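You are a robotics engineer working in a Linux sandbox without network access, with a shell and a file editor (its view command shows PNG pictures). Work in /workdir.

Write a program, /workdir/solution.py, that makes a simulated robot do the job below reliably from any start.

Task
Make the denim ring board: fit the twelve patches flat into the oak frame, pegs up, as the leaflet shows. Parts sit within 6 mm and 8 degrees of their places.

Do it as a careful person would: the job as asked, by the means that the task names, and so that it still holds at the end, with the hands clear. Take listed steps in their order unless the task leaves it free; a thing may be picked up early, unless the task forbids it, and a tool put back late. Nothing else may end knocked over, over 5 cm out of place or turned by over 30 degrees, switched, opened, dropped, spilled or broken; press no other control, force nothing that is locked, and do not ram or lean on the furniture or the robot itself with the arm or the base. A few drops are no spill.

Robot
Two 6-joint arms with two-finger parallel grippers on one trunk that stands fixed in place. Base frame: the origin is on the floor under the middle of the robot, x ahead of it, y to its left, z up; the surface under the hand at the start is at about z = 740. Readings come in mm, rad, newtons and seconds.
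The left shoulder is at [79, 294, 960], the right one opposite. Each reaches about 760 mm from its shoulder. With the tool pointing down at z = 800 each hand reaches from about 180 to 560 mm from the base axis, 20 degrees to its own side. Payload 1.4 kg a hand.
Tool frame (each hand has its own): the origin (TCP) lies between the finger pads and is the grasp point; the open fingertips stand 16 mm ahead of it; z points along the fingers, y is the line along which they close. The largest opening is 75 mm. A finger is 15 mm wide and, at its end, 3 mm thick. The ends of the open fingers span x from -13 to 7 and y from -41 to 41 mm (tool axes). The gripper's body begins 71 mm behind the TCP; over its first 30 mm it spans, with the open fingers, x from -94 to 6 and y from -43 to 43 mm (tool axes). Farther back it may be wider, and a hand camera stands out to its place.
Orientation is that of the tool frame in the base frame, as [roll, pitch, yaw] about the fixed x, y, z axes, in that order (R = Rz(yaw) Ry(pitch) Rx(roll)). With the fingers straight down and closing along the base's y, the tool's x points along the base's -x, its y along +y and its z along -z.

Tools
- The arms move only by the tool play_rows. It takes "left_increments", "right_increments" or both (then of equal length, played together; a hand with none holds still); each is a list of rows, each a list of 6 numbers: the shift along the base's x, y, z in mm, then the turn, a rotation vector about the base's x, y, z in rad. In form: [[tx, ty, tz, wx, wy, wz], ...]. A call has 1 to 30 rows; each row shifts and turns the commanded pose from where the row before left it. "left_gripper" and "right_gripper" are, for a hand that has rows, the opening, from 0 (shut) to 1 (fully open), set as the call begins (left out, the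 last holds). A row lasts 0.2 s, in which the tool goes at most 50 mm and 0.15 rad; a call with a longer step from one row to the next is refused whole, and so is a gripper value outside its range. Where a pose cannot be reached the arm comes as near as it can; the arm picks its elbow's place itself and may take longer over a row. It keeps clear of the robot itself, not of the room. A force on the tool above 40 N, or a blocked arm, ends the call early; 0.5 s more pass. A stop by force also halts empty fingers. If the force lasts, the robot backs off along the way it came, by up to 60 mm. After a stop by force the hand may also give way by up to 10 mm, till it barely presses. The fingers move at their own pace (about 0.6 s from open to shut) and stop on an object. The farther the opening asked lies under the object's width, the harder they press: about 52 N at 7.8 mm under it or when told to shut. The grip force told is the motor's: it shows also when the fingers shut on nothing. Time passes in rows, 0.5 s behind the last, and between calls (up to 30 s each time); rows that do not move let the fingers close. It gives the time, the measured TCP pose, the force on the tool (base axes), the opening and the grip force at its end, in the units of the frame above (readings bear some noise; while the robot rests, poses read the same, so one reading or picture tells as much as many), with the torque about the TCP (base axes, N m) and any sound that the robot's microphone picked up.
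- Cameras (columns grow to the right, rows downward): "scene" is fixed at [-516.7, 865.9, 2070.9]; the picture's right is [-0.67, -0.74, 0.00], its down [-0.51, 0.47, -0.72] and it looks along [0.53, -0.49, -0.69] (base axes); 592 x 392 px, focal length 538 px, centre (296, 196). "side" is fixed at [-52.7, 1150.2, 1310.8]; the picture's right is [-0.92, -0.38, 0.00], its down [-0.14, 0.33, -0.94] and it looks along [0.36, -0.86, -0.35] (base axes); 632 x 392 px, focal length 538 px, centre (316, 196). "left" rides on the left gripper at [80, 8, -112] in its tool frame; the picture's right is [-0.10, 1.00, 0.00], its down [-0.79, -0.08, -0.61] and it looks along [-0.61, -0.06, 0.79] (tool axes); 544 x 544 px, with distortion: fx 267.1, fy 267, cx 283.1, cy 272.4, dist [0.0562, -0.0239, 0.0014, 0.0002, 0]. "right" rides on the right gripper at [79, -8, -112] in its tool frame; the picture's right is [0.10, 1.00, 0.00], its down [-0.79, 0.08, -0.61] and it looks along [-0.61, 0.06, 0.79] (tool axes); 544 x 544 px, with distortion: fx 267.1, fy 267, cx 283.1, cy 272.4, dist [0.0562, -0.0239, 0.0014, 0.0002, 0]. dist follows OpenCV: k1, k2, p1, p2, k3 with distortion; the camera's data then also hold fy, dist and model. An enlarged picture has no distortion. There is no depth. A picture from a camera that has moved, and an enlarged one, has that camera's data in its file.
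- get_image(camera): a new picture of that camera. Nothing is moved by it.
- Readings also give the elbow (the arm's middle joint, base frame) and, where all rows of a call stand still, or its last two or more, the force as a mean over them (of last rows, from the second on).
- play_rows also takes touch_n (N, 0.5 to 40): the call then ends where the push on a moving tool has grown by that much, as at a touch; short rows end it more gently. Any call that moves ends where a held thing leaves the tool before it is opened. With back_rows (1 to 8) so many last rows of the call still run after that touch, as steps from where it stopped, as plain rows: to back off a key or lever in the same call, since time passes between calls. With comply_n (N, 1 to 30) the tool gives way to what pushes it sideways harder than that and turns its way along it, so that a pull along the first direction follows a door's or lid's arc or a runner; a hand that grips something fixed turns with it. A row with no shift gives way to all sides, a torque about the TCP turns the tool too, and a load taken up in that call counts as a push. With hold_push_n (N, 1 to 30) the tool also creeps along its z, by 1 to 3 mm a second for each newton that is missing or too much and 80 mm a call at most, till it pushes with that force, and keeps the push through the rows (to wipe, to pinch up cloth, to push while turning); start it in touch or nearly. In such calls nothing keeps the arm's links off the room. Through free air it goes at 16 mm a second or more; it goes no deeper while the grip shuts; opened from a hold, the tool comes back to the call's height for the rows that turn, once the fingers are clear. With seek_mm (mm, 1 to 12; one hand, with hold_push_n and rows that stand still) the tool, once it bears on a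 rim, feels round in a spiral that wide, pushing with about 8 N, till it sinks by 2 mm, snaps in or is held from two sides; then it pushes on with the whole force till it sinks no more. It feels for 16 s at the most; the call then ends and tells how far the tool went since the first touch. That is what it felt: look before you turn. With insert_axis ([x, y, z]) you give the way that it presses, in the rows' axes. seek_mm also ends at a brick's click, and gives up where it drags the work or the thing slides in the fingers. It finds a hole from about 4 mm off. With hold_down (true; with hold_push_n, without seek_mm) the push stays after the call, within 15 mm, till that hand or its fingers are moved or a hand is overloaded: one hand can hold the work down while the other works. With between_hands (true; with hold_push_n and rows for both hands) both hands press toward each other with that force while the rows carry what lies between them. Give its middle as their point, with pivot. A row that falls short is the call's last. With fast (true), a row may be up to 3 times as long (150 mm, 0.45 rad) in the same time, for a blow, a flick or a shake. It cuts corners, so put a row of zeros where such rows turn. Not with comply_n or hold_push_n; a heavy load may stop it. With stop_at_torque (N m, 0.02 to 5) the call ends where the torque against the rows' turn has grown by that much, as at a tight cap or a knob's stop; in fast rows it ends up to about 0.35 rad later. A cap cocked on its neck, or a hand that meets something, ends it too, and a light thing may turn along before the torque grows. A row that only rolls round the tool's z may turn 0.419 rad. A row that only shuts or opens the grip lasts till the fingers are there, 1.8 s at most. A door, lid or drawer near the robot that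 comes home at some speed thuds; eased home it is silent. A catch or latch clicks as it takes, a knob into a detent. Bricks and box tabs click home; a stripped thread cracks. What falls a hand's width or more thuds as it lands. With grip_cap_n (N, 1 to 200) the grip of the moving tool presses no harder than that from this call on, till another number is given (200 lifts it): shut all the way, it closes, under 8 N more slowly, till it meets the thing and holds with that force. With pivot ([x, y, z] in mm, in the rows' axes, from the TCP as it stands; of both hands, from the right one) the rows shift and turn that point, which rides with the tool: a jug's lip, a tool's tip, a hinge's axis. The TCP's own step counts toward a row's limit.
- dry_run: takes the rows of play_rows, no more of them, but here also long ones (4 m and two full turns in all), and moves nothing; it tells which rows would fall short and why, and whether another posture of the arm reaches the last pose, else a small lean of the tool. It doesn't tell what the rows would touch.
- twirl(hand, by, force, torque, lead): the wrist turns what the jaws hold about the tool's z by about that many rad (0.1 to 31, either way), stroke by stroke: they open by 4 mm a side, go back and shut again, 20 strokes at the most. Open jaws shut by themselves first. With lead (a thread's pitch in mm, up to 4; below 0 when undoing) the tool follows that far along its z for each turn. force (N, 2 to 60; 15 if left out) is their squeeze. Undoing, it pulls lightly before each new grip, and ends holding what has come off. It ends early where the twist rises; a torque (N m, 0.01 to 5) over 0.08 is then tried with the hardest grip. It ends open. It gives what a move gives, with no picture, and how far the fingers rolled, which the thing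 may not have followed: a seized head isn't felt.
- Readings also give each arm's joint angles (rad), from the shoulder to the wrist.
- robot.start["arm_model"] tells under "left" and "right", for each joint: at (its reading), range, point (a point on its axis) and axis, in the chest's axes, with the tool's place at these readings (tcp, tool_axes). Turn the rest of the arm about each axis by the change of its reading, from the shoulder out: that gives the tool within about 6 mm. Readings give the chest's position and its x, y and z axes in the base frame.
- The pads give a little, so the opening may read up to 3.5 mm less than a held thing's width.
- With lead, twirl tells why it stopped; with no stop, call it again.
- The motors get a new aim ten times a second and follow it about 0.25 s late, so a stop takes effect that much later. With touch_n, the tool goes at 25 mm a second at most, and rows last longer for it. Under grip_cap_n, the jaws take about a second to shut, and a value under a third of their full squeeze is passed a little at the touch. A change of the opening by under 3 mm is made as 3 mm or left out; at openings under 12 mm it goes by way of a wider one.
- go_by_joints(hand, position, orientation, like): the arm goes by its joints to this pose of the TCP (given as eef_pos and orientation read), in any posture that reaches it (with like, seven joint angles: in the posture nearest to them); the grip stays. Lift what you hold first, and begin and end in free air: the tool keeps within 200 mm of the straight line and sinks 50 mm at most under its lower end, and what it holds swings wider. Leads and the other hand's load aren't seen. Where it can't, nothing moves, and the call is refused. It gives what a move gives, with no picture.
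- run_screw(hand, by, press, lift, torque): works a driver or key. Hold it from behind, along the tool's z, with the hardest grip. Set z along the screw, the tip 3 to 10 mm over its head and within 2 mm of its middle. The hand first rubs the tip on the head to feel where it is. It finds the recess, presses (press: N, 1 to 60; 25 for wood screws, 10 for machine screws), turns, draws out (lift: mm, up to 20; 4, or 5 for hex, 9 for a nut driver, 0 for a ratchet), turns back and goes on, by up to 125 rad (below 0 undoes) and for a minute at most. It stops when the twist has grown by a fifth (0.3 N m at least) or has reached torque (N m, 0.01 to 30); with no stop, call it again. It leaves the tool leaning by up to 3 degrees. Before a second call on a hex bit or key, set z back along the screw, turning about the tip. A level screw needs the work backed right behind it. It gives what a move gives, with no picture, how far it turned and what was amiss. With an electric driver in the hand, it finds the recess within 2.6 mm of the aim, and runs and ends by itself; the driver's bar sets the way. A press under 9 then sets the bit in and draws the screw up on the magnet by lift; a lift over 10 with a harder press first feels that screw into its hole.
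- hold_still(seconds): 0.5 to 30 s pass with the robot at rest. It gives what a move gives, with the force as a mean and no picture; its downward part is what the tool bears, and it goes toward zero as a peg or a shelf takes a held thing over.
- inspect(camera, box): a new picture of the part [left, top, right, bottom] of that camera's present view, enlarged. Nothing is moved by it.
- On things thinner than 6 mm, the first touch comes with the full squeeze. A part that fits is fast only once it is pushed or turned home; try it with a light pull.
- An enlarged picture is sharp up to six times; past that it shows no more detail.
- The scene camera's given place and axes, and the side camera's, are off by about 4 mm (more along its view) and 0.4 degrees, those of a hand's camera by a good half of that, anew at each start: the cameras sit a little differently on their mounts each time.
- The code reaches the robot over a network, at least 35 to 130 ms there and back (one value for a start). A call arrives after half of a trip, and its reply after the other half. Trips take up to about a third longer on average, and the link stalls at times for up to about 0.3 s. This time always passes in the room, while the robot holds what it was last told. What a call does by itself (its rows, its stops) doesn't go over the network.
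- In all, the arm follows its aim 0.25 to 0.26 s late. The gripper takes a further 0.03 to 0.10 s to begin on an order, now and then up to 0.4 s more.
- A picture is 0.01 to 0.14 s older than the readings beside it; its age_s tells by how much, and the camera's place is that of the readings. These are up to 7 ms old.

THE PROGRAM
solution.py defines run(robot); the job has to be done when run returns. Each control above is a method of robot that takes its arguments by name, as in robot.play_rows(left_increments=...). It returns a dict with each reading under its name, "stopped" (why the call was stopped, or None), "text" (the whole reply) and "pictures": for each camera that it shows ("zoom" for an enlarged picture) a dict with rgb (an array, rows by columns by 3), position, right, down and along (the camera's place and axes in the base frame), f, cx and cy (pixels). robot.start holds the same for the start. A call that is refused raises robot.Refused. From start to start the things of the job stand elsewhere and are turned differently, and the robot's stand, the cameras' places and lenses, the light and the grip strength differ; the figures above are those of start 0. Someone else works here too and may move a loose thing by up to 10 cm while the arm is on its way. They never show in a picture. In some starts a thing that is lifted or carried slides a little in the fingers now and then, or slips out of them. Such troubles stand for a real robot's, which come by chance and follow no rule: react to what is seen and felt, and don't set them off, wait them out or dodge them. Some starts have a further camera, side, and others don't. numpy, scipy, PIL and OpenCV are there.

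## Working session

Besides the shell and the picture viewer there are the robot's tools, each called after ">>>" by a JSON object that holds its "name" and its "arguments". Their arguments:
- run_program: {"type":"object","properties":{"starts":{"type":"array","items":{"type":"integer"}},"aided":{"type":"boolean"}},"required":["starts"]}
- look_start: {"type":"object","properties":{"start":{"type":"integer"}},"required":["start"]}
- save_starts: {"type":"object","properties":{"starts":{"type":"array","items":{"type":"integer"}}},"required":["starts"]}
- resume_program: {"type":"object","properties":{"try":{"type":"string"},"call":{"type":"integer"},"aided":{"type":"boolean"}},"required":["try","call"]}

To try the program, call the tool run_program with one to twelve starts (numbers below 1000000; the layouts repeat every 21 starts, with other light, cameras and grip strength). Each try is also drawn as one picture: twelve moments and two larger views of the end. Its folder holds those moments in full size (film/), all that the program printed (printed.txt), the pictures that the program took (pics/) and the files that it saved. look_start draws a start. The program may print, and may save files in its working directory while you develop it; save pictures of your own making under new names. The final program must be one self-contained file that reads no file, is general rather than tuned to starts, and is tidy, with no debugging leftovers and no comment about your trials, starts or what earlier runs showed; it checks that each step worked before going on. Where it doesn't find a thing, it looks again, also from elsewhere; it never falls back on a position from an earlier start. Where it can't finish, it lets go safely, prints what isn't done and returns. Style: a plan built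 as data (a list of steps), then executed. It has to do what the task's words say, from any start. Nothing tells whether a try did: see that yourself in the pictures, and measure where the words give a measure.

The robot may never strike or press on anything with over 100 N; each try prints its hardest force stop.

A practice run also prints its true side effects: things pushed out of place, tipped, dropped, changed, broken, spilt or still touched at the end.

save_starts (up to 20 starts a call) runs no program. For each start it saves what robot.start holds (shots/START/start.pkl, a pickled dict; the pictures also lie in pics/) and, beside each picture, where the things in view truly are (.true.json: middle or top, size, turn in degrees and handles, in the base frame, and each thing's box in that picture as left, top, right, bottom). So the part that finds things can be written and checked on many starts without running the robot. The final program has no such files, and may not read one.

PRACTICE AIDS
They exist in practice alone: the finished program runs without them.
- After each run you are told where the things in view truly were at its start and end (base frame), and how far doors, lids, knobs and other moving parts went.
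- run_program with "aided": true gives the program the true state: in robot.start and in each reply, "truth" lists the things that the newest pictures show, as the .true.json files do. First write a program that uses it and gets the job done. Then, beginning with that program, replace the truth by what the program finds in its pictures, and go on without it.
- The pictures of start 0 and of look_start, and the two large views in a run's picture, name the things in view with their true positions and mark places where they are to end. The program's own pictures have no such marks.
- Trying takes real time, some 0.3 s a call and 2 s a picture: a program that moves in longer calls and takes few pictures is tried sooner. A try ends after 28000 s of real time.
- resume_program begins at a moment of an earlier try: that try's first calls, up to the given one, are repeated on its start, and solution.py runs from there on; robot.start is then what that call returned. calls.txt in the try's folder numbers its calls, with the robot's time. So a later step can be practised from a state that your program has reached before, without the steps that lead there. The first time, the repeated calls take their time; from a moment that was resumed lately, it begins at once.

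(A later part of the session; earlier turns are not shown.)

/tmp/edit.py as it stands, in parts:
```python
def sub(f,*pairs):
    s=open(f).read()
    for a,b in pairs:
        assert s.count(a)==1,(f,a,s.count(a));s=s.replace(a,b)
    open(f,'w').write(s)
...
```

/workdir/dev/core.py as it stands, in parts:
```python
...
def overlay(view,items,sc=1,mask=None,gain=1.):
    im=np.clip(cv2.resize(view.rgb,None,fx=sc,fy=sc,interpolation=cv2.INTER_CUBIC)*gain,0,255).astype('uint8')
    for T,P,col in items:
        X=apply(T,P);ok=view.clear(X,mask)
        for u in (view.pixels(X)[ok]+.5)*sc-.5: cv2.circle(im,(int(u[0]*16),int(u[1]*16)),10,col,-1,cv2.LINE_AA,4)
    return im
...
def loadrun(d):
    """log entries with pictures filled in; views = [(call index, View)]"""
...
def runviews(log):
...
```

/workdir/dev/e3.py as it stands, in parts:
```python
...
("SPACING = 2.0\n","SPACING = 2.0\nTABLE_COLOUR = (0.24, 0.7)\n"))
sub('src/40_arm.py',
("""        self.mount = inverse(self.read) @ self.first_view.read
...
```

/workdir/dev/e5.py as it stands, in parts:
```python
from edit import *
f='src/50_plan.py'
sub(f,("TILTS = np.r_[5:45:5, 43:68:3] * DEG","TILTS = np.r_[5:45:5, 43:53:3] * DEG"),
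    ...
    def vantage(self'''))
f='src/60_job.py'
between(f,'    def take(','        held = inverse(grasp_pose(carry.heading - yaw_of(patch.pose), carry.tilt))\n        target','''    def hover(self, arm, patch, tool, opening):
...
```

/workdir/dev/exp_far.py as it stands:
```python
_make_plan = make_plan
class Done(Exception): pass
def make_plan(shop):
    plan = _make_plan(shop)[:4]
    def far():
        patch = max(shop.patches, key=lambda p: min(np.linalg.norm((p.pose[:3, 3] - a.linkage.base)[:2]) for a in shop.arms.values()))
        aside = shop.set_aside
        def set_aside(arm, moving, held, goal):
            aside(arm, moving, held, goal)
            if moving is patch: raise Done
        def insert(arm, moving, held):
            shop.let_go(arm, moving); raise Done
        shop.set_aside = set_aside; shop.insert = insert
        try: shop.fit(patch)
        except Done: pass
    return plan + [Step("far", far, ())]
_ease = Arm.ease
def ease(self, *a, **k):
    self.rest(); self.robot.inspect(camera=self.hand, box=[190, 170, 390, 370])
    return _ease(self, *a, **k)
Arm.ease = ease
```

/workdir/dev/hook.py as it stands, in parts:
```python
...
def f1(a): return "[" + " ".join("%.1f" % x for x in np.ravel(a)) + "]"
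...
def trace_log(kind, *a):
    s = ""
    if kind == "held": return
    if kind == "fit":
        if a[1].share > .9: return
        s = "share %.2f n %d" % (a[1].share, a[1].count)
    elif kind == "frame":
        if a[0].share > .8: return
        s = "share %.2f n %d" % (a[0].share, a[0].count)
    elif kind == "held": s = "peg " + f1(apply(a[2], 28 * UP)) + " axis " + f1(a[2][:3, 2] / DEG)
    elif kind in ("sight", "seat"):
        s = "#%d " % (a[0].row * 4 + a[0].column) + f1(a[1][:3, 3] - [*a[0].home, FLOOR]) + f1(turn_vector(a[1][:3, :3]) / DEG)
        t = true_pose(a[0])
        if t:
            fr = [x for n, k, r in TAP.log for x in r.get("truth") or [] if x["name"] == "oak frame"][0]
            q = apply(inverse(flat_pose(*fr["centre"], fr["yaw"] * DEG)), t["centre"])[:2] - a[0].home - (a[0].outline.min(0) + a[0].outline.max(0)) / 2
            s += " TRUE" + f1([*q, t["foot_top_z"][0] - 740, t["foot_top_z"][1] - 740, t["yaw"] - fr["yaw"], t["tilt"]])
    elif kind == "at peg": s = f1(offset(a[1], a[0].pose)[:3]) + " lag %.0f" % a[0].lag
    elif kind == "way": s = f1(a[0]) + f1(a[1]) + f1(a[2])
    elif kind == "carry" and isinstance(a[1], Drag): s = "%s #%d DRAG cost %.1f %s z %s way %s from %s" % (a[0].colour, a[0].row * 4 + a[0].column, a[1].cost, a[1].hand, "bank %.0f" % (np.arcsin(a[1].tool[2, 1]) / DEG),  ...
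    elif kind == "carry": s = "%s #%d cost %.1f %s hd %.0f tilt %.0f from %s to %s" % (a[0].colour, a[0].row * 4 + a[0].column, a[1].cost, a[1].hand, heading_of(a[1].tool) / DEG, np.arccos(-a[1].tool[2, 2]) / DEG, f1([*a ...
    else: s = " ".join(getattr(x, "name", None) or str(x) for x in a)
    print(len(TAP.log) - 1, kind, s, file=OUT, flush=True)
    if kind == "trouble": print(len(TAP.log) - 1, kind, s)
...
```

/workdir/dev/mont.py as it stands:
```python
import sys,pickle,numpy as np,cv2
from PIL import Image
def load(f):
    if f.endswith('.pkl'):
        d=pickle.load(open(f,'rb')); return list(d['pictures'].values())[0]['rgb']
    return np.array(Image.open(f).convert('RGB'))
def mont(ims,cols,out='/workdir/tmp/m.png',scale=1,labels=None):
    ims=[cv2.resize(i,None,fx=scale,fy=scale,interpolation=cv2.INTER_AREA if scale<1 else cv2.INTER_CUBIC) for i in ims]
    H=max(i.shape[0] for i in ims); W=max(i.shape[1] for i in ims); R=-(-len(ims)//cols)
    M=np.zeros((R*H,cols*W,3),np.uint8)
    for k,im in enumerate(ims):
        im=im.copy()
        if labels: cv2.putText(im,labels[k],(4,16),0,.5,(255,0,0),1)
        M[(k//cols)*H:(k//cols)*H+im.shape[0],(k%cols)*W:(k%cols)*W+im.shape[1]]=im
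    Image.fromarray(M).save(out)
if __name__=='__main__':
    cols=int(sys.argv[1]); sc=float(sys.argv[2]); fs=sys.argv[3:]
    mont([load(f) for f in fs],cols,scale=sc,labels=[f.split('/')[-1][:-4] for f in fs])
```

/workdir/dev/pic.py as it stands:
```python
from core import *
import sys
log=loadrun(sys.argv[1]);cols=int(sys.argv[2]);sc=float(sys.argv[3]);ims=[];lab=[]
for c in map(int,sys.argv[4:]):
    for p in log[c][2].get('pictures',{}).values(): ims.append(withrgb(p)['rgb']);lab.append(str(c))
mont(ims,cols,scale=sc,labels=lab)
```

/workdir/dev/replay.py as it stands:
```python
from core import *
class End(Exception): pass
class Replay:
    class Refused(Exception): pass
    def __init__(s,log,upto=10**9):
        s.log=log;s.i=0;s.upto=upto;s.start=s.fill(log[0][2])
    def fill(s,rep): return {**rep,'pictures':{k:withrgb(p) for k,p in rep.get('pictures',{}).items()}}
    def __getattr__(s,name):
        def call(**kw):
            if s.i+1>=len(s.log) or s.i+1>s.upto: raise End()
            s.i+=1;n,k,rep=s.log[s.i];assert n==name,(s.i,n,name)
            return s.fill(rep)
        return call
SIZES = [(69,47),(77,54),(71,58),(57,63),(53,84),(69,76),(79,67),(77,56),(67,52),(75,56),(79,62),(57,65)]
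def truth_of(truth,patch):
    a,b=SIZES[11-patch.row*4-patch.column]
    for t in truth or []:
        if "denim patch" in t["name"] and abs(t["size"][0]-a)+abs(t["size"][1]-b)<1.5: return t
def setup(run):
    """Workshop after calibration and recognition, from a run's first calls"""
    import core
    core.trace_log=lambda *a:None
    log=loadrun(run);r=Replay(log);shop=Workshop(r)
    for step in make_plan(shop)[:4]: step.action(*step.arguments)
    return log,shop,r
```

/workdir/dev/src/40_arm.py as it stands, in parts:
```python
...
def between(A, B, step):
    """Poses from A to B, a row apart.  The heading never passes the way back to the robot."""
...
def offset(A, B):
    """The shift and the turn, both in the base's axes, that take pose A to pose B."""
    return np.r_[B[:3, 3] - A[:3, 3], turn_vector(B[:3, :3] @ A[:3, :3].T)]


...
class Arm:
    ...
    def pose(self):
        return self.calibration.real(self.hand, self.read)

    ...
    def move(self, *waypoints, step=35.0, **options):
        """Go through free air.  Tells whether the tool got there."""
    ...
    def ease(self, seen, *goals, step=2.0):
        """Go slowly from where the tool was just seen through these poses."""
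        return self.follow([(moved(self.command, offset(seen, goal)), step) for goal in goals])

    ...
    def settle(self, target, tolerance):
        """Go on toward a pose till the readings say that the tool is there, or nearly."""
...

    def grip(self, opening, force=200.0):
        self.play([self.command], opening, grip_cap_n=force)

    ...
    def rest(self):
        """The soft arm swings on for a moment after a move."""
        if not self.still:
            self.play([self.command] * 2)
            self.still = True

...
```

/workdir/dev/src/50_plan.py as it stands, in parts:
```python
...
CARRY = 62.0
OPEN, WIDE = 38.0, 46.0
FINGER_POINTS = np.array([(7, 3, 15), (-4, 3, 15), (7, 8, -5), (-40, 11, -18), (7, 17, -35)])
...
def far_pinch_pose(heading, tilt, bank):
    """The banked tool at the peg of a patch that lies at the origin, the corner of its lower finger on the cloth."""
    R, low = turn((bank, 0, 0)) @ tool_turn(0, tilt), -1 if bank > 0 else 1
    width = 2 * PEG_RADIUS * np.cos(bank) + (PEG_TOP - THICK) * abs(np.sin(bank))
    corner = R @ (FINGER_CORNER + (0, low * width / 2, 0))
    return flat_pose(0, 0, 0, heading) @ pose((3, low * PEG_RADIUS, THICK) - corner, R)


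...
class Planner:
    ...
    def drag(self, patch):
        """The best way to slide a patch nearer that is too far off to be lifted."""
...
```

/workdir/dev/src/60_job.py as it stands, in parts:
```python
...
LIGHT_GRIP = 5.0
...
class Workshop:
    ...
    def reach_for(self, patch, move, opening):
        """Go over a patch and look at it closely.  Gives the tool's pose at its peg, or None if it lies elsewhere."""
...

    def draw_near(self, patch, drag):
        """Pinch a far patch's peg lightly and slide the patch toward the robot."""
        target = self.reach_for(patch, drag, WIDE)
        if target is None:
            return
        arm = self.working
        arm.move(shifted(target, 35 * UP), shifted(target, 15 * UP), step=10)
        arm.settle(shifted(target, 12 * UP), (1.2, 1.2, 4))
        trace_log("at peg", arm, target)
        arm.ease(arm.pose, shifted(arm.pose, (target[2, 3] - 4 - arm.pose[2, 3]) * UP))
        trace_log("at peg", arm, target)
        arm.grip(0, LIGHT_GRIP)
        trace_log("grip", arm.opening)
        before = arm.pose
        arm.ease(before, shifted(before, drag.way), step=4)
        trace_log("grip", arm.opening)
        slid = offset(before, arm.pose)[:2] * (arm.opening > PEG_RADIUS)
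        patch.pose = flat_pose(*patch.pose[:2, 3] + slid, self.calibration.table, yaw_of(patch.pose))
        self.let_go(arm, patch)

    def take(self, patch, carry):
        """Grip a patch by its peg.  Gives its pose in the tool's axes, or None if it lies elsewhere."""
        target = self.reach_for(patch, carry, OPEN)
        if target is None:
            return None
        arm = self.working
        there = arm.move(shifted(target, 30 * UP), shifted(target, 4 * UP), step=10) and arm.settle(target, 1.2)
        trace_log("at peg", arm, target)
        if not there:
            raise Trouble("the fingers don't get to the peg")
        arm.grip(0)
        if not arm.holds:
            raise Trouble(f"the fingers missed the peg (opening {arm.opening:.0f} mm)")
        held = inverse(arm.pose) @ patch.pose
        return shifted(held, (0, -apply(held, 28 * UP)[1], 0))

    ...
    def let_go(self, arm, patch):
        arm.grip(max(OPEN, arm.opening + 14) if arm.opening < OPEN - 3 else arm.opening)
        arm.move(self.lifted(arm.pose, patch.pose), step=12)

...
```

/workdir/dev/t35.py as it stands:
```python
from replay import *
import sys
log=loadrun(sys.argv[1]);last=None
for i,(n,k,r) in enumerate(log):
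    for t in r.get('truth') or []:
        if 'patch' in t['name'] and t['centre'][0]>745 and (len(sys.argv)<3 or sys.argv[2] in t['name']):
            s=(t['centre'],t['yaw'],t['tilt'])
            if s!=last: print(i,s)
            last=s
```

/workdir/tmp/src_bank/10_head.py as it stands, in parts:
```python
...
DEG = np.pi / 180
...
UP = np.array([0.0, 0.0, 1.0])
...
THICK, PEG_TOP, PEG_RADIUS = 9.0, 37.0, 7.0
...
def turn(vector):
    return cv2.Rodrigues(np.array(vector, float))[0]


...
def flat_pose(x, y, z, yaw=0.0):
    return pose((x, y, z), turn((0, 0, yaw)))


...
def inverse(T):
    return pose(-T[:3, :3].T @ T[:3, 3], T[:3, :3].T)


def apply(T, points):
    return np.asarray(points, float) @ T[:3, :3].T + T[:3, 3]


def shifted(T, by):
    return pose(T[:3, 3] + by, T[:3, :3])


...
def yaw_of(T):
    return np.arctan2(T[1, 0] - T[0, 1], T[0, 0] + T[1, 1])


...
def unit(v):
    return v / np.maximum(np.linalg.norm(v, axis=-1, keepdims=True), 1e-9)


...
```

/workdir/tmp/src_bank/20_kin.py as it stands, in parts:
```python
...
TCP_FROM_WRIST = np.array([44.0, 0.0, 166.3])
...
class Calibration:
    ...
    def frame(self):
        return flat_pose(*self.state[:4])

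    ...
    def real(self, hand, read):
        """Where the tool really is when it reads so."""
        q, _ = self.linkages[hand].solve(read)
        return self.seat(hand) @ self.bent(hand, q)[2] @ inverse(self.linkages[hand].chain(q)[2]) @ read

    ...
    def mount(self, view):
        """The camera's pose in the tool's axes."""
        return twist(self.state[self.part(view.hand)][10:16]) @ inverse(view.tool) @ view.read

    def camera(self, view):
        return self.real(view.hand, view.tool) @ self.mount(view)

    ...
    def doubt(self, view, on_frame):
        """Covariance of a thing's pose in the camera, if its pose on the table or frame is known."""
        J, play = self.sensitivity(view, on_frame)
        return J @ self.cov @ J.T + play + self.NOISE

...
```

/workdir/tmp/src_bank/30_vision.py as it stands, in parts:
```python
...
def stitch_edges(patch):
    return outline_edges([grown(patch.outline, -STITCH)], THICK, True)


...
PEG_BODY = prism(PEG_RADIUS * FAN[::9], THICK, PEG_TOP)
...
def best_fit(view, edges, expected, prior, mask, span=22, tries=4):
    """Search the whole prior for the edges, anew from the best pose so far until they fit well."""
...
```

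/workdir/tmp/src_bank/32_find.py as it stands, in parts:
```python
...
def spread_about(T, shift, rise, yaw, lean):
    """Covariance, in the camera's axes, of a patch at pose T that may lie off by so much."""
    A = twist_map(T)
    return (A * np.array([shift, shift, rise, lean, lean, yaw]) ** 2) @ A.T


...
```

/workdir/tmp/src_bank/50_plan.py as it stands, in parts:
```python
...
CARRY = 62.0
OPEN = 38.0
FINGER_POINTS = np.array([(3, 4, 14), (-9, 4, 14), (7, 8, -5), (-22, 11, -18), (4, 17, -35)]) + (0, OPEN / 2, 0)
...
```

View /workdir/tmp/m1.png

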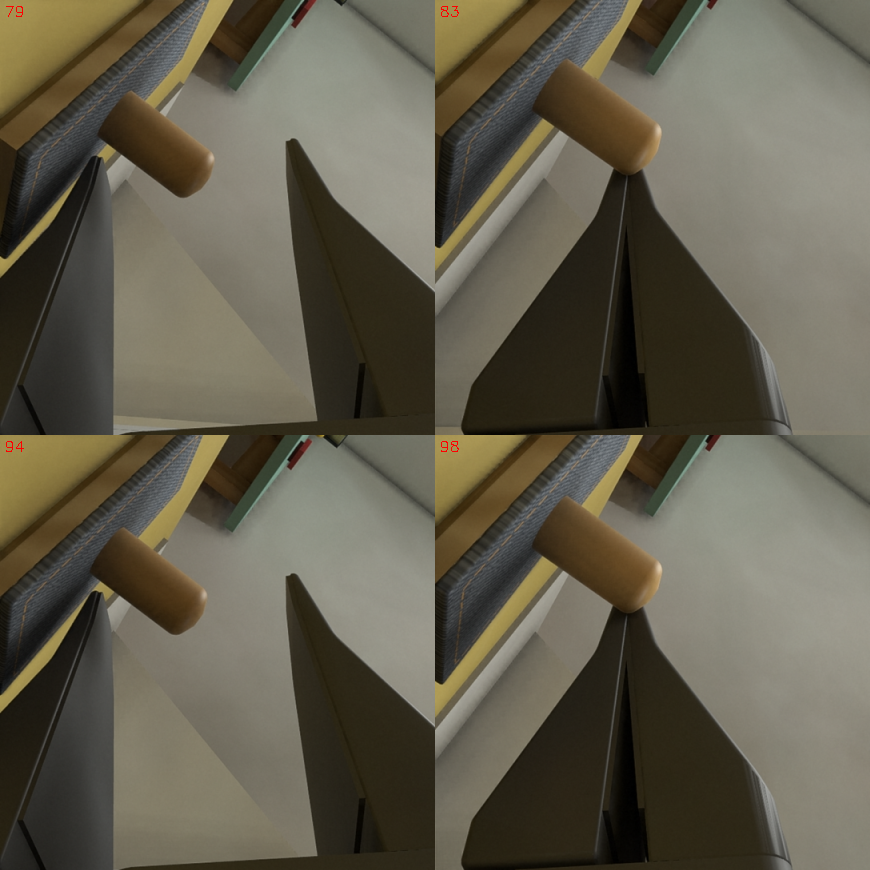

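View /workdir/tmp/m.png

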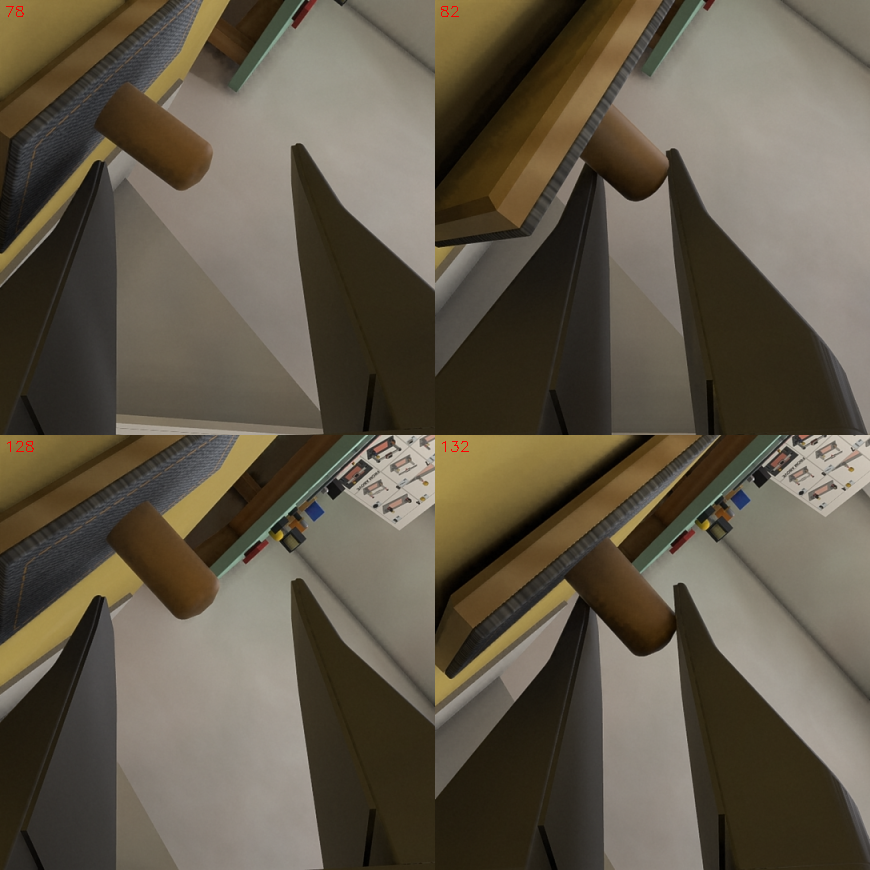

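```bash
cd /workdir/dev; cat > t37.py <<'E'
from replay import *
import sys,core
for run in sys.argv[1:]:
    log,shop,r=setup(run)
    patch = max(shop.patches, key=lambda p: min(np.linalg.norm((p.pose[:3, 3] - a.linkage.base)[:2]) for a in shop.arms.values()))
    cal=shop.calibration;V=runviews(log);out=[]
    for v in V:
        if log[v.call][0]!='inspect' or log[v.call][1]['box']!=[190,170,390,370]: continue
        t=[t for t in (truth_of(rr.get('truth'),patch) for n,k,rr in log[:v.call+1]) if t][-1]
        if t['tilt']>2: continue
        P=flat_pose(*t['centre'][:2],cal.table,t['yaw']*DEG)@flat_pose(*-(patch.outline.min(0)+patch.outline.max(0))/2,0)
        fr=[x for n,k,rr in log for x in rr.get("truth") or [] if x["name"]=="oak frame"][0]
        P=cal.frame@inverse(flat_pose(*fr['centre'][:2],cal.table,fr['yaw']*DEG))@P
        ex=inverse(cal.camera(v))@P
        m=v.blind.copy()
        f=best_fit(v,stitch_edges(patch),ex,cal.doubt(v,False)+spread_about(ex,4,3,2*DEG,.5*DEG),m)
        tool=cal.real(v.hand,v.tool);hd=np.arctan2(-tool[0,1],tool[1,1])
        for nm,S in (('model',ex),('fit %.2f %d'%(f.share,f.count),f.pose)):
            T=inverse(cal.mount(v)@S);T=flat_pose(0,0,0,-np.arctan2(-T[0,1],T[1,1]))@T
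            box=apply(T@cal.mount(v),list(itertools.product((-12.5,12.5),(-12.5,12.5),(-25,0))))
            print(run,v.call,nm,'open %.0f'%v.opening,[apply(T,(7,s*v.opening/2,15.5)).round(1) for s in(-1,1)],'cam %.1f'%box[:,2].min(),'read z %.1f'%v.tool[2,3])
        out.append(overlay(v,[(f.pose,np.r_[stitch_edges(patch).points,PEG_BODY],(0,255,0))]))
mont(out[:4],2,scale=.8)
E
python3 t37.py 021_start28 021_start7
```

```text
021_start28 78 model open 46 [array([  1. , -10.3,  18.9]), array([ 1. , 20.1, 53.2])] cam 19.6 read z 775.2
021_start28 78 fit 0.60 44 open 46 [array([ -0.2, -10.6,  15.1]), array([-0.2, 19.9, 49.2])] cam 16.1 read z 775.2
021_start28 95 model open 46 [array([ 3.1, -8.5, 19.9]), array([ 3.1, 24.6, 51.2])] cam 20.0 read z 775.7
021_start28 95 fit 0.57 46 open 46 [array([  2.5, -10.4,  16.5]), array([ 2.5, 22.8, 47.6])] cam 16.9 read z 775.7
021_start28 115 model open 46 [array([  2.2, -10.5,  16.1]), array([ 2.2, 25.5, 44.4])] cam 15.8 read z 771.4
021_start28 115 fit 0.56 43 open 46 [array([  0.4, -12. ,  13.2]), array([ 0.4, 24. , 41.4])] cam 13.3 read z 771.4
021_start28 119 model open 0 [array([14.4, -1.2, 33.4]), array([14.4, -1.2, 33.4])] cam 13.1 read z 773.9
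021_start28 119 fit 0.56 27 open 0 [array([ 16.6, -12.6,  36.9]), array([ 16.6, -12.6,  36.9])] cam 19.2 read z 773.9
021_start28 128 model open 46 [array([  2.3, -12.7,  19.6]), array([ 2.3, 23.4, 47.7])] cam 20.3 read z 774.9
021_start28 128 fit 0.55 43 open 46 [array([  2.1, -15.6,  17.2]), array([ 2.1, 20.6, 45.1])] cam 18.1 read z 774.9
021_start28 150 model open 46 [array([  3.1, -20.7,  18.9]), array([ 3.1, 23.5, 30.9])] cam 19.3 read z 769.5
021_start28 150 fit 0.54 47 open 46 [array([-21.4, -17. ,  20.8]), array([-21.4,  27.2,  32.6])] cam 21.7 read z 769.5
021_start7 79 model open 46 [array([ 0.7, -9.4, 16.2]), array([ 0.7, 21.2, 50.7])] cam 18.0 read z 772.0
021_start7 79 fit 0.66 45 open 46 [array([-18.4,  -4.1,  16. ]), array([-18.4,  26.4,  50.5])] cam 18.7 read z 772.0
021_start7 83 model open 0 [array([12.3, -3.7, 35.9]), array([12.3, -3.7, 35.9])] cam 14.4 read z 773.5
021_start7 83 fit 0.60 28 open 0 [array([ 11.8, -17.2,  37.4]), array([ 11.8, -17.2,  37.4])] cam 19.3 read z 773.5
021_start7 94 model open 46 [array([ 1.8, -9.2, 18. ]), array([ 1.8, 21.3, 52.5])] cam 20.1 read z 773.8
021_start7 94 fit 0.64 45 open 46 [array([ 0.8, -7.7, 13. ]), array([ 0.8, 23.1, 47.3])] cam 15.5 read z 773.8
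021_start7 98 model open 0 [array([13.3, -6. , 36.5]), array([13.3, -6. , 36.5])] cam 15.7 read z 774.2
021_start7 98 fit 0.57 28 open 0 [array([ 14. , -14.8,  37. ]), array([ 14. , -14.8,  37. ])] cam 19.5 read z 774.2
021_start7 111 model open 46 [array([  3.5, -10.9,  22.3]), array([ 3.5, 19.7, 56.9])] cam 23.8 read z 778.1
021_start7 111 fit 0.73 29 open 46 [array([  9.8, -16.4,  25.4]), array([ 9.8, 15.1, 59.1])] cam 30.0 read z 778.1
021_start7 115 model open 0 [array([14.1, -6.3, 35.9]), array([14.1, -6.3, 35.9])] cam 13.8 read z 773.4
021_start7 115 fit 0.57 28 open 0 [array([ 13.1, -16.5,  35.8]), array([ 13.1, -16.5,  35.8])] cam 17.0 read z 773.4
021_start7 125 model open 46 [array([  3.7, -12.6,  21.1]), array([ 3.7, 17.9, 55.7])] cam 22.6 read z 776.8
021_start7 125 fit 0.69 30 open 46 [array([  8.7, -21.2,  22.9]), array([ 8.7, 10.3, 56.6])] cam 27.5 read z 776.8
021_start7 129 model open 0 [array([14.5, -8.1, 36.5]), array([14.5, -8.1, 36.5])] cam 14.4 read z 774.0
021_start7 129 fit 0.55 27 open 0 [array([ 13.2, -17.1,  35.1]), array([ 13.2, -17.1,  35.1])] cam 16.4 read z 774.0
```

```bash
cd /workdir/dev; python3 - <<'E'
from edit import *
sub('src/50_plan.py',
("    width = 2 * PEG_RADIUS * np.cos(bank) + (PEG_TOP - THICK) * abs(np.sin(bank))\n","    width = 2 * PEG_RADIUS * np.cos(bank) + (PEG_TOP - THICK - 4) * abs(np.sin(bank))\n"),
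("pose((3, low * PEG_RADIUS, THICK) - corner, R)","pose((1.5, low * PEG_RADIUS, THICK + 2) - corner, R)"),
("OPEN, WIDE = 38.0, 46.0","OPEN = 38.0"))
sub('src/40_arm.py',('''    def grip(self''','''    def bowed(self, T, drop):
        """A pose lowered by so much with the shoulder alone, as suits an arm at full stretch."""
        shoulder = pose(self.linkage.base)
        out = apply(inverse(shoulder) @ T, [-TCP_FROM_WRIST, (0, 0, 0)]) * (1, 1, 0)
        return shoulder @ pose(R=turn(np.cross(UP, unit(out[0])) * drop / np.linalg.norm(out[1]))) @ inverse(shoulder) @ T

    def grip(self'''))
between('src/60_job.py','    def draw_near(','    def take(','''    def draw_near(self, patch, drag):
        """Hold a far patch down with one finger, pinch its peg lightly and slide it toward the robot."""
        target = self.reach_for(patch, drag, OPEN + 3)
        if target is None:
            return
        arm = self.working
        above = arm.bowed(target, -36)
        arm.move(shifted(above, 8 * UP), above, step=6)
        arm.settle(above, (1.2, 1.2, 6))
        trace_log("at peg", arm, above)
        arm.ease(arm.pose, arm.bowed(arm.pose, arm.pose[2, 3] - target[2, 3] + 22), step=4)
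        trace_log("at peg", arm, target)
        arm.rest(); arm.robot.inspect(camera=arm.hand, box=[190, 170, 390, 370])
        arm.grip(0, LIGHT_GRIP)
        trace_log("grip", arm.opening)
        trace_log("at peg", arm, target)
        before = arm.pose
        for _ in range(2):
            arm.ease(before, arm.bowed(shifted(before, drag.way / 2), -4), step=4)
            trace_log("grip", arm.opening)
            trace_log("at peg", arm, target)
        slid = offset(before, arm.pose)[:2] * (arm.opening > PEG_RADIUS)
        patch.pose = flat_pose(*patch.pose[:2, 3] + slid, self.calibration.table, yaw_of(patch.pose))
        self.let_go(arm, patch)

''')
sub('hook.py',('" lag %.0f" % a[0].lag','" lag %.0f" % a[0].lag + " F" + f1(next(r[a[0].hand + "_contact_force"] for n, k, r in TAP.log[::-1] if a[0].hand + "_contact_force" in r))'))
E
./build.sh hook.py exp_far.py
```

```text
1632 ../solution.py
```

>>> {"name": "run_program", "arguments": {"starts": [7,2], "aided": true}}

```text
start 7: the program ran to its end; ended at 303 s after 240 calls; force stops 0; side effects: none; picture: runs/022_start7/film.png
truly, at the start (base frame, mm): dark denim patch middle [400.0, -314.0, 758.0], turned -11.0 degrees; pale denim patch middle [680.0, 154.0, 758.0], turned -66.0 degrees; grey denim patch middle [674.0, -283.0, 758.0], turned 86.0 degrees; cream denim patch middle [567.0, 143.0, 758.0], turned -85.0 degrees; grey denim patch middle [794.0, 193.0, 758.0], turned 100.0 degrees; cream denim patch middle [483.0, -434.0, 758.0], turned 53.0 degrees; dark denim patch middle [512.0, 298.0, 758.0], turned -69.0 degrees; pale denim patch middle [339.0, -147.0, 758.0], turned -139.0 degrees; pale denim patch middle [566.0, -614.0, 758.0], turned 57.0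 degrees; dark denim patch middle [291.0, 0.0, 758.0], turned 50.0 degrees; cream denim patch middle [611.0, -413.0, 758.0], turned -77.0 degrees; grey denim patch middle [360.0, 311.0, 758.0], turned 39.0 degrees; oak frame middle [510.0, -120.0, 749.0], turned -90.0 degrees
truly, at the end (base frame, mm): dark denim patch middle [400.0, -314.0, 758.0], turned -11.0 degrees; pale denim patch middle [680.0, 154.0, 758.0], turned -66.0 degrees; grey denim patch middle [674.0, -283.0, 758.0], turned 86.0 degrees; cream denim patch middle [567.0, 143.0, 758.0], turned -85.0 degrees; grey denim patch middle [781.0, 291.0, 759.0], turned 102.0 degrees; cream denim patch middle [483.0, -434.0, 758.0], turned 53.0 degrees; dark denim patch middle [512.0, 298.0, 758.0], turned -69.0 degrees; pale denim patch middle [339.0, -147.0, 758.0], turned -139.0 degrees; pale denim patch middle [566.0, -614.0, 758.0], turned 57.0 degrees; dark denim patch middle [291.0, 0.0, 758.0], turned 50.0 degrees; cream denim patch middle [611.0, -413.0, 758.0], turned -77.0 degrees; grey denim patch middle [360.0, 311.0, 758.0], turned 39.0 degrees; red square mop pad middle [480.0, 495.0, 753.0], turned -100.0 degrees; teal square mop pad middle [477.0, 570.0, 753.0], turned -82.0 degrees; red square mop pad middle [555.0, 492.0, 753.0], turned -76.0 degrees; teal square mop pad middle [553.0, 568.0, 753.0], turned -85.0 degrees
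131 trouble grey patch 4 of row 2 the arm was stopped on its way
Could not far: the arm was stopped on its way.
Not done: far
calls 240 cpu 10

start 2: the program ran to its end; ended at 175 s after 138 calls; force stops 0; side effects: none; picture: runs/022_start2/film.png
truly, at the start (base frame, mm): dark denim patch middle [412.0, -149.0, 758.0], turned 65.0 degrees; pale denim patch middle [574.0, 484.0, 758.0], turned -70.0 degrees; grey denim patch middle [639.0, -333.0, 758.0], turned -115.0 degrees; cream denim patch middle [364.0, 345.0, 758.0], turned 30.0 degrees; grey denim patch middle [678.0, 428.0, 758.0], turned -91.0 degrees; cream denim patch middle [297.0, -306.0, 758.0], turned -172.0 degrees; dark denim patch middle [570.0, 275.0, 758.0], turned -169.0 degrees; pale denim patch middle [294.0, 61.0, 758.0], turned 118.0 degrees; pale denim patch middle [798.0, -245.0, 758.0], turned 96.0 degrees; dark denim patch middle [553.0, 378.0, 758.0], turned 48.0 degrees; cream denim patch middle [634.0, -188.0, 758.0], turned -109.0 degrees; grey denim patch middle [382.0, 449.0, 758.0], turned -84.0 degrees; oak frame middle [510.0, 80.0, 749.0], turned -90.0 degrees
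truly, at the end (base frame, mm): dark denim patch middle [412.0, -149.0, 758.0], turned 65.0 degrees; pale denim patch middle [574.0, 484.0, 758.0], turned -70.0 degrees; grey denim patch middle [639.0, -333.0, 758.0], turned -115.0 degrees; cream denim patch middle [364.0, 345.0, 758.0], turned 30.0 degrees; grey denim patch middle [678.0, 428.0, 758.0], turned -91.0 degrees; cream denim patch middle [297.0, -306.0, 758.0], turned -172.0 degrees; dark denim patch middle [570.0, 275.0, 758.0], turned -169.0 degrees; pale denim patch middle [294.0, 61.0, 758.0], turned 118.0 degrees; pale denim patch middle [319.0, -25.0, 759.0], turned 169.0 degrees; dark denim patch middle [553.0, 378.0, 758.0], turned 48.0 degrees; cream denim patch middle [634.0, -188.0, 758.0], turned -109.0 degrees; grey denim patch middle [382.0, 449.0, 758.0], turned -84.0 degrees
All twelve patches lie flat at their places.
calls 138 cpu 7
```

```bash
cd /workdir/dev; for s in 7 2; do echo == $s; grep -v "shift\|frame share" ../runs/022_start$s/trace.txt; python3 t35.py 022_start$s $( [ $s = 2 ] && echo pale || echo grey); done
```

```text
== 7
70 carry grey #7 DRAG cost 16.9 left z bank 48 way [-72.4 48.2 0.0] from [800.4 188.0 739.9 100.0]
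75 at peg [-0.2 -0.4 0.2] lag 5 F[-4.8 0.6 1.8]
78 at peg [5.1 -2.2 6.4] lag 32 F[-15.2 1.8 8.0]
81 grip 0.0
81 at peg [7.3 -2.0 8.9] lag 35 F[3.2 -0.6 0.7]
84 grip 0.0
84 at peg [-34.3 20.4 -9.1] lag 14 F[6.3 -0.9 -0.9]
87 grip 0.0
87 at peg [-70.6 47.1 -10.5] lag 8 F[3.6 -0.9 -1.5]
89 carry grey #7 DRAG cost 17.0 left z bank 48 way [-73.0 48.2 0.0] from [801.2 190.1 739.9 99.9]
92 fit share 0.90 n 79
94 at peg [0.4 -0.2 -0.9] lag 4 F[-12.0 0.4 3.9]
97 at peg [6.5 -2.5 9.5] lag 36 F[8.3 -2.0 -1.5]
100 grip 15.0
100 at peg [6.4 -5.5 9.1] lag 36 F[-9.7 1.2 5.9]
103 grip 0.0
103 at peg [-34.8 19.3 -8.6] lag 15 F[4.7 -2.0 0.3]
106 grip 0.0
106 at peg [-71.5 46.1 -9.9] lag 10 F[8.1 -1.4 -5.0]
108 carry grey #7 DRAG cost 17.7 left z bank 48 way [-76.8 48.6 0.0] from [806.2 204.0 739.9 99.7]
115 at peg [-0.8 0.6 -2.6] lag 7 F[-5.9 0.6 0.1]
118 at peg [5.2 -1.6 7.8] lag 25 F[-6.3 1.1 4.9]
121 STOP stopped in row 1 (left hand): the held thing left the tool; the commanded pose is now the measured one
121 grip 2.2
121 at peg [7.4 -5.6 13.3] lag 0 F[1.5 0.2 0.0]
122 STOP stopped in row 1 (left hand): the held thing left the tool; the commanded pose is now the measured one
124 grip 0.0
124 at peg [-32.1 16.8 8.2] lag 7 F[2.5 -0.3 1.6]
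127 grip 0.0
127 at peg [-68.6 40.5 12.4] lag 7 F[3.7 -0.5 -1.9]
129 carry grey #7 DRAG cost 18.3 left z bank 48 way [-84.5 9.5 0.0] from [810.3 215.9 739.9 99.9]
131 trouble grey patch 4 of row 2 the arm was stopped on its way
133 carry grey #7 DRAG cost 18.3 left z bank 48 way [-84.5 9.5 0.0] from [810.3 215.9 739.9 99.9]
142 at peg [0.9 0.9 2.9] lag 7 F[-3.1 -0.2 0.9]
145 at peg [3.7 -0.6 7.0] lag 24 F[-12.6 0.4 6.5]
148 grip 0.7
148 at peg [5.1 -1.4 9.0] lag 27 F[-0.8 0.0 1.2]
151 grip 0.7
151 at peg [-42.5 7.6 -11.4] lag 4 F[6.5 -0.3 -1.9]
154 grip 0.7
154 at peg [-85.4 11.0 -12.6] lag 7 F[9.2 -0.3 -5.5]
156 carry grey #7 DRAG cost 18.6 left z bank 48 way [-85.2 8.4 0.0] from [811.9 226.2 739.9 100.2]
163 at peg [0.2 -1.2 0.9] lag 8 F[-8.5 0.8 1.8]
166 at peg [3.3 1.2 5.7] lag 22 F[7.8 -1.5 -2.0]
169 grip 12.6
169 at peg [4.3 -1.2 7.8] lag 25 F[-5.5 -1.2 4.1]
172 grip 0.0
172 at peg [-43.6 6.4 -10.2] lag 4 F[9.0 -0.9 -3.5]
175 grip 0.0
175 at peg [-87.6 9.8 -11.4] lag 6 F[4.5 -0.4 -3.0]
177 carry grey #7 DRAG cost 17.0 left z bank 48 way [-81.4 6.7 0.0] from [809.2 238.9 739.9 98.3]
183 at peg [-0.5 0.7 -2.1] lag 8 F[2.5 -0.5 -1.8]
186 at peg [4.3 0.8 8.2] lag 24 F[-3.3 -0.1 3.2]
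189 grip 0.7
189 at peg [5.6 -0.8 10.5] lag 27 F[-2.8 -0.1 1.8]
192 grip 0.5
192 at peg [-41.9 6.2 -9.4] lag 3 F[5.2 -1.1 -1.4]
195 grip 0.5
195 at peg [-84.2 8.7 -11.7] lag 6 F[2.0 -0.9 1.4]
197 carry grey #7 DRAG cost 17.3 left z bank 48 way [-82.4 5.6 0.0] from [810.9 249.5 739.9 99.5]
204 at peg [-0.6 0.9 -2.9] lag 4 F[1.0 -0.1 -0.5]
207 at peg [3.3 -0.5 4.7] lag 24 F[1.8 0.3 2.4]
210 grip 21.1
210 at peg [2.8 -2.9 1.1] lag 21 F[-10.0 0.7 4.7]
211 STOP stopped in row 1 (left hand): the held thing left the tool; the commanded pose is now the measured one
213 grip 0.0
213 at peg [-36.6 1.9 4.3] lag 8 F[6.7 -0.8 -4.5]
216 grip 0.0
216 at peg [-75.7 5.6 7.8] lag 9 F[3.1 -0.8 0.0]
218 carry grey #7 DRAG cost 16.0 left z bank 43 way [-75.1 3.9 0.0] from [804.2 261.8 739.9 98.4]
222 at peg [-0.0 -0.4 1.9] lag 2 F[-15.7 0.2 4.2]
225 at peg [6.5 -2.1 6.5] lag 32 F[-6.2 -0.4 3.3]
228 grip 20.6
228 at peg [6.2 -3.7 4.6] lag 31 F[-13.1 0.4 5.8]
231 STOP stopped in row 5 (left hand): the held thing left the tool; the commanded pose is now the measured one
231 grip 0.0
231 at peg [-8.5 3.4 8.0] lag 0 F[-0.7 -1.8 2.6]
234 grip 0.0
234 at peg [-45.8 4.4 7.4] lag 5 F[1.3 0.2 -1.9]
236 carry grey #7 DRAG cost 16.0 left z bank 43 way [-75.1 2.7 0.0] from [804.6 273.1 739.9 101.0]
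0 ([794.0, 193.0, 758.0], 100.0, 0)
78 ([796.0, 195.0, 759.0], 100.0, 0)
81 ([799.0, 207.0, 759.0], 100.0, 0)
97 ([802.0, 210.0, 759.0], 100.0, 0)
100 ([803.0, 216.0, 759.0], 101.0, 0)
101 ([804.0, 220.0, 759.0], 100.0, 0)
103 ([803.0, 221.0, 759.0], 100.0, 0)
113 ([804.0, 221.0, 759.0], 100.0, 0)
115 ([804.0, 222.0, 759.0], 100.0, 0)
118 ([806.0, 224.0, 759.0], 100.0, 0)
121 ([806.0, 235.0, 759.0], 101.0, 0)
122 ([806.0, 236.0, 759.0], 101.0, 0)
145 ([807.0, 236.0, 759.0], 101.0, 0)
148 ([807.0, 247.0, 759.0], 99.0, 0)
151 ([805.0, 249.0, 759.0], 99.0, 0)
169 ([805.0, 252.0, 759.0], 99.0, 0)
170 ([805.0, 257.0, 759.0], 100.0, 0)
182 ([805.0, 257.0, 759.0], 99.0, 0)
189 ([807.0, 269.0, 759.0], 100.0, 0)
192 ([799.0, 270.0, 759.0], 99.0, 0)
195 ([798.0, 270.0, 759.0], 99.0, 0)
207 ([799.0, 270.0, 759.0], 99.0, 0)
210 ([797.0, 269.0, 759.0], 99.0, 1)
211 ([797.0, 272.0, 759.0], 99.0, 0)
213 ([798.0, 277.0, 759.0], 101.0, 0)
228 ([801.0, 282.0, 760.0], 101.0, 5)
229 ([801.0, 284.0, 761.0], 100.0, 6)
231 ([782.0, 290.0, 759.0], 102.0, 0)
234 ([781.0, 291.0, 759.0], 102.0, 0)
== 2
73 carry pale #3 DRAG cost 15.3 right z bank -38 way [-64.8 -37.2 0.0] from [795.2 -237.6 740.0 95.0]
79 at peg [-0.8 0.8 -4.9] lag 3 F[-1.3 0.6 0.0]
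82 at peg [3.7 0.5 3.3] lag 26 F[-2.5 -0.8 3.0]
85 grip 23.2
85 at peg [3.2 1.7 -0.9] lag 23 F[2.8 -0.5 1.3]
88 grip 16.0
88 at peg [-22.9 -17.5 11.6] lag 32 F[0.5 0.2 0.8]
91 STOP stopped in row 6 (right hand): the held thing left the tool; the commanded pose is now the measured one
91 grip 13.2
91 at peg [-42.7 -25.1 8.1] lag 0 F[0.2 -0.5 0.4]
93 carry pale #3 cost 8.5 right hd -0 tilt 52 from [753.3 -269.5 740.0 95.8] to [320.0 -20.0]
96 fit share 0.16 n 11
97 carry pale #3 DRAG cost 13.7 right z bank -32 way [-48.1 -2.3 0.0] from [777.4 -265.6 740.0 80.0]
103 at peg [0.5 0.6 -0.5] lag 2 F[5.0 0.4 -0.7]
106 at peg [4.0 2.1 3.9] lag 26 F[4.8 0.7 0.1]
109 grip 21.0
109 at peg [2.9 1.4 -0.6] lag 21 F[-12.1 0.2 5.2]
112 grip 13.6
112 at peg [-15.3 -0.4 7.4] lag 27 F[-8.2 0.6 3.2]
115 grip 13.6
115 at peg [-38.1 -2.0 7.7] lag 24 F[4.8 -0.4 2.7]
117 carry pale #3 cost 7.2 right hd -0 tilt 49 from [735.5 -266.0 740.0 82.1] to [320.0 -20.0]
120 carry pale #3 cost 8.6 right hd -0 tilt 52 from [753.1 -265.9 740.9 84.5] to [320.0 -20.0]
128 at peg [-0.5 -1.5 -2.8] lag 7 F[-13.1 -0.1 2.7]
0 ([798.0, -245.0, 758.0], 96.0, 0)
82 ([798.0, -245.0, 759.0], 96.0, 0)
85 ([799.0, -246.0, 759.0], 95.0, 0)
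88 ([779.0, -266.0, 766.0], 79.0, 20)
91 ([760.0, -265.0, 771.0], 80.0, 45)
92 ([776.0, -268.0, 758.0], 82.0, 0)
106 ([776.0, -268.0, 759.0], 82.0, 0)
109 ([776.0, -268.0, 759.0], 82.0, 2)
112 ([762.0, -270.0, 770.0], 79.0, 40)
116 ([752.0, -268.0, 759.0], 84.0, 0)
129 ([752.0, -271.0, 759.0], 84.0, 0)
130 ([749.0, -271.0, 808.0], 84.0, 1)
131 ([753.0, -270.0, 823.0], 84.0, 0)
```

```bash
cd /workdir/dev; python3 t37.py 022_start7 | head -8;  python3 t37.py 022_start2 | head -6; python3 pic.py 022_start7 2 0.8 80 83 209 212; python3 - <<'E'
from core import *
log=loadrun('022_start7')
for i in (75,78,81,204,207,210): print(i,np.array(log[i][2]['left_joint angles'])/DEG,np.array(log[i][2]['left_orientation'])/DEG,log[i][2]['left_eef_pos'])
E
```

```text
022_start7 77 model open 41 [array([ 7.5, -3.4, 44.4]), array([ 7.5, 23. , 75.8])] cam 38.5 read z 798.2
022_start7 77 fit 0.00 0 open 41 [array([ 7.5, -3.4, 44.4]), array([ 7.5, 23. , 75.8])] cam 38.5 read z 798.2
022_start7 80 model open 41 [array([ 4.8, -6.5, 15. ]), array([ 4.8, 19.7, 46.5])] cam 9.6 read z 768.8
022_start7 80 fit 0.62 38 open 41 [array([18.9, -8.7,  8.7]), array([18.9, 17.6, 40.2])] cam 4.0 read z 768.8
022_start7 83 model open 0 [array([12.7, -5.4, 32.7]), array([12.7, -5.4, 32.7])] cam 10.8 read z 770.6
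022_start7 83 fit 0.57 27 open 0 [array([ 11.6, -19.4,  34.6]), array([ 11.6, -19.4,  34.6])] cam 16.0 read z 770.6
022_start7 86 model open 0 [array([-32.5, -17.8,  13.7]), array([-32.5, -17.8,  13.7])] cam -0.8 read z 752.2
022_start7 86 fit 0.18 9 open 0 [array([-34.6, -17.1,   9.5]), array([-34.6, -17.1,   9.5])] cam -9.3 read z 752.2
022_start2 81 model open 41 [array([  4.4, -26.9,  67.1]), array([ 4.4,  4.4, 40.6])] cam 35.3 read z 807.4
022_start2 81 fit 0.76 27 open 41 [array([  8.1, -24.6,  64.9]), array([ 8.1,  6.8, 38.5])] cam 32.9 read z 807.4
022_start2 84 model open 41 [array([  1.8, -23.7,  37.7]), array([ 1.8,  7.8, 11.7])] cam 7.3 read z 778.3
022_start2 84 fit 0.57 31 open 41 [array([-35.6, -26. ,  42.8]), array([-35.6,   5.4,  16.7])] cam 11.2 read z 778.3
022_start2 87 model open 23 [array([  1.8, -14.4,  27.5]), array([ 1.8,  3.6, 12.8])] cam 4.1 read z 773.9
022_start2 87 fit 0.60 33 open 23 [array([-34.8, -15.4,  30.7]), array([-34.8,   2.5,  16. ])] cam 5.8 read z 773.9
75 [  8.48  85.77   0.    37.18 -14.78  76.89 -58.5 ] [111.38  33.8   79.98] [798.0, 188.1, 798.4]
78 [  8.48  90.3    0.    34.78 -16.67  76.32 -58.9 ] [111.61  33.63  79.47] [795.0, 187.4, 768.4]
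81 [  8.42  90.7    0.    33.98 -17.02  75.92 -59.3 ] [110.7   33.4   78.61] [797.3, 187.6, 770.9]
204 [  2.69  83.82   0.    41.71 -17.3   75.8  -58.61] [111.5   34.09  84.8 ] [800.6, 260.7, 796.5]
207 [  2.81  87.2    0.    40.79 -19.02  75.69 -58.61] [112.53  34.21  85.31] [796.1, 259.7, 767.9]
210 [  2.92  87.72   0.    40.68 -19.42  75.69 -58.61] [112.41  34.21  85.03] [795.6, 257.3, 764.3]
```

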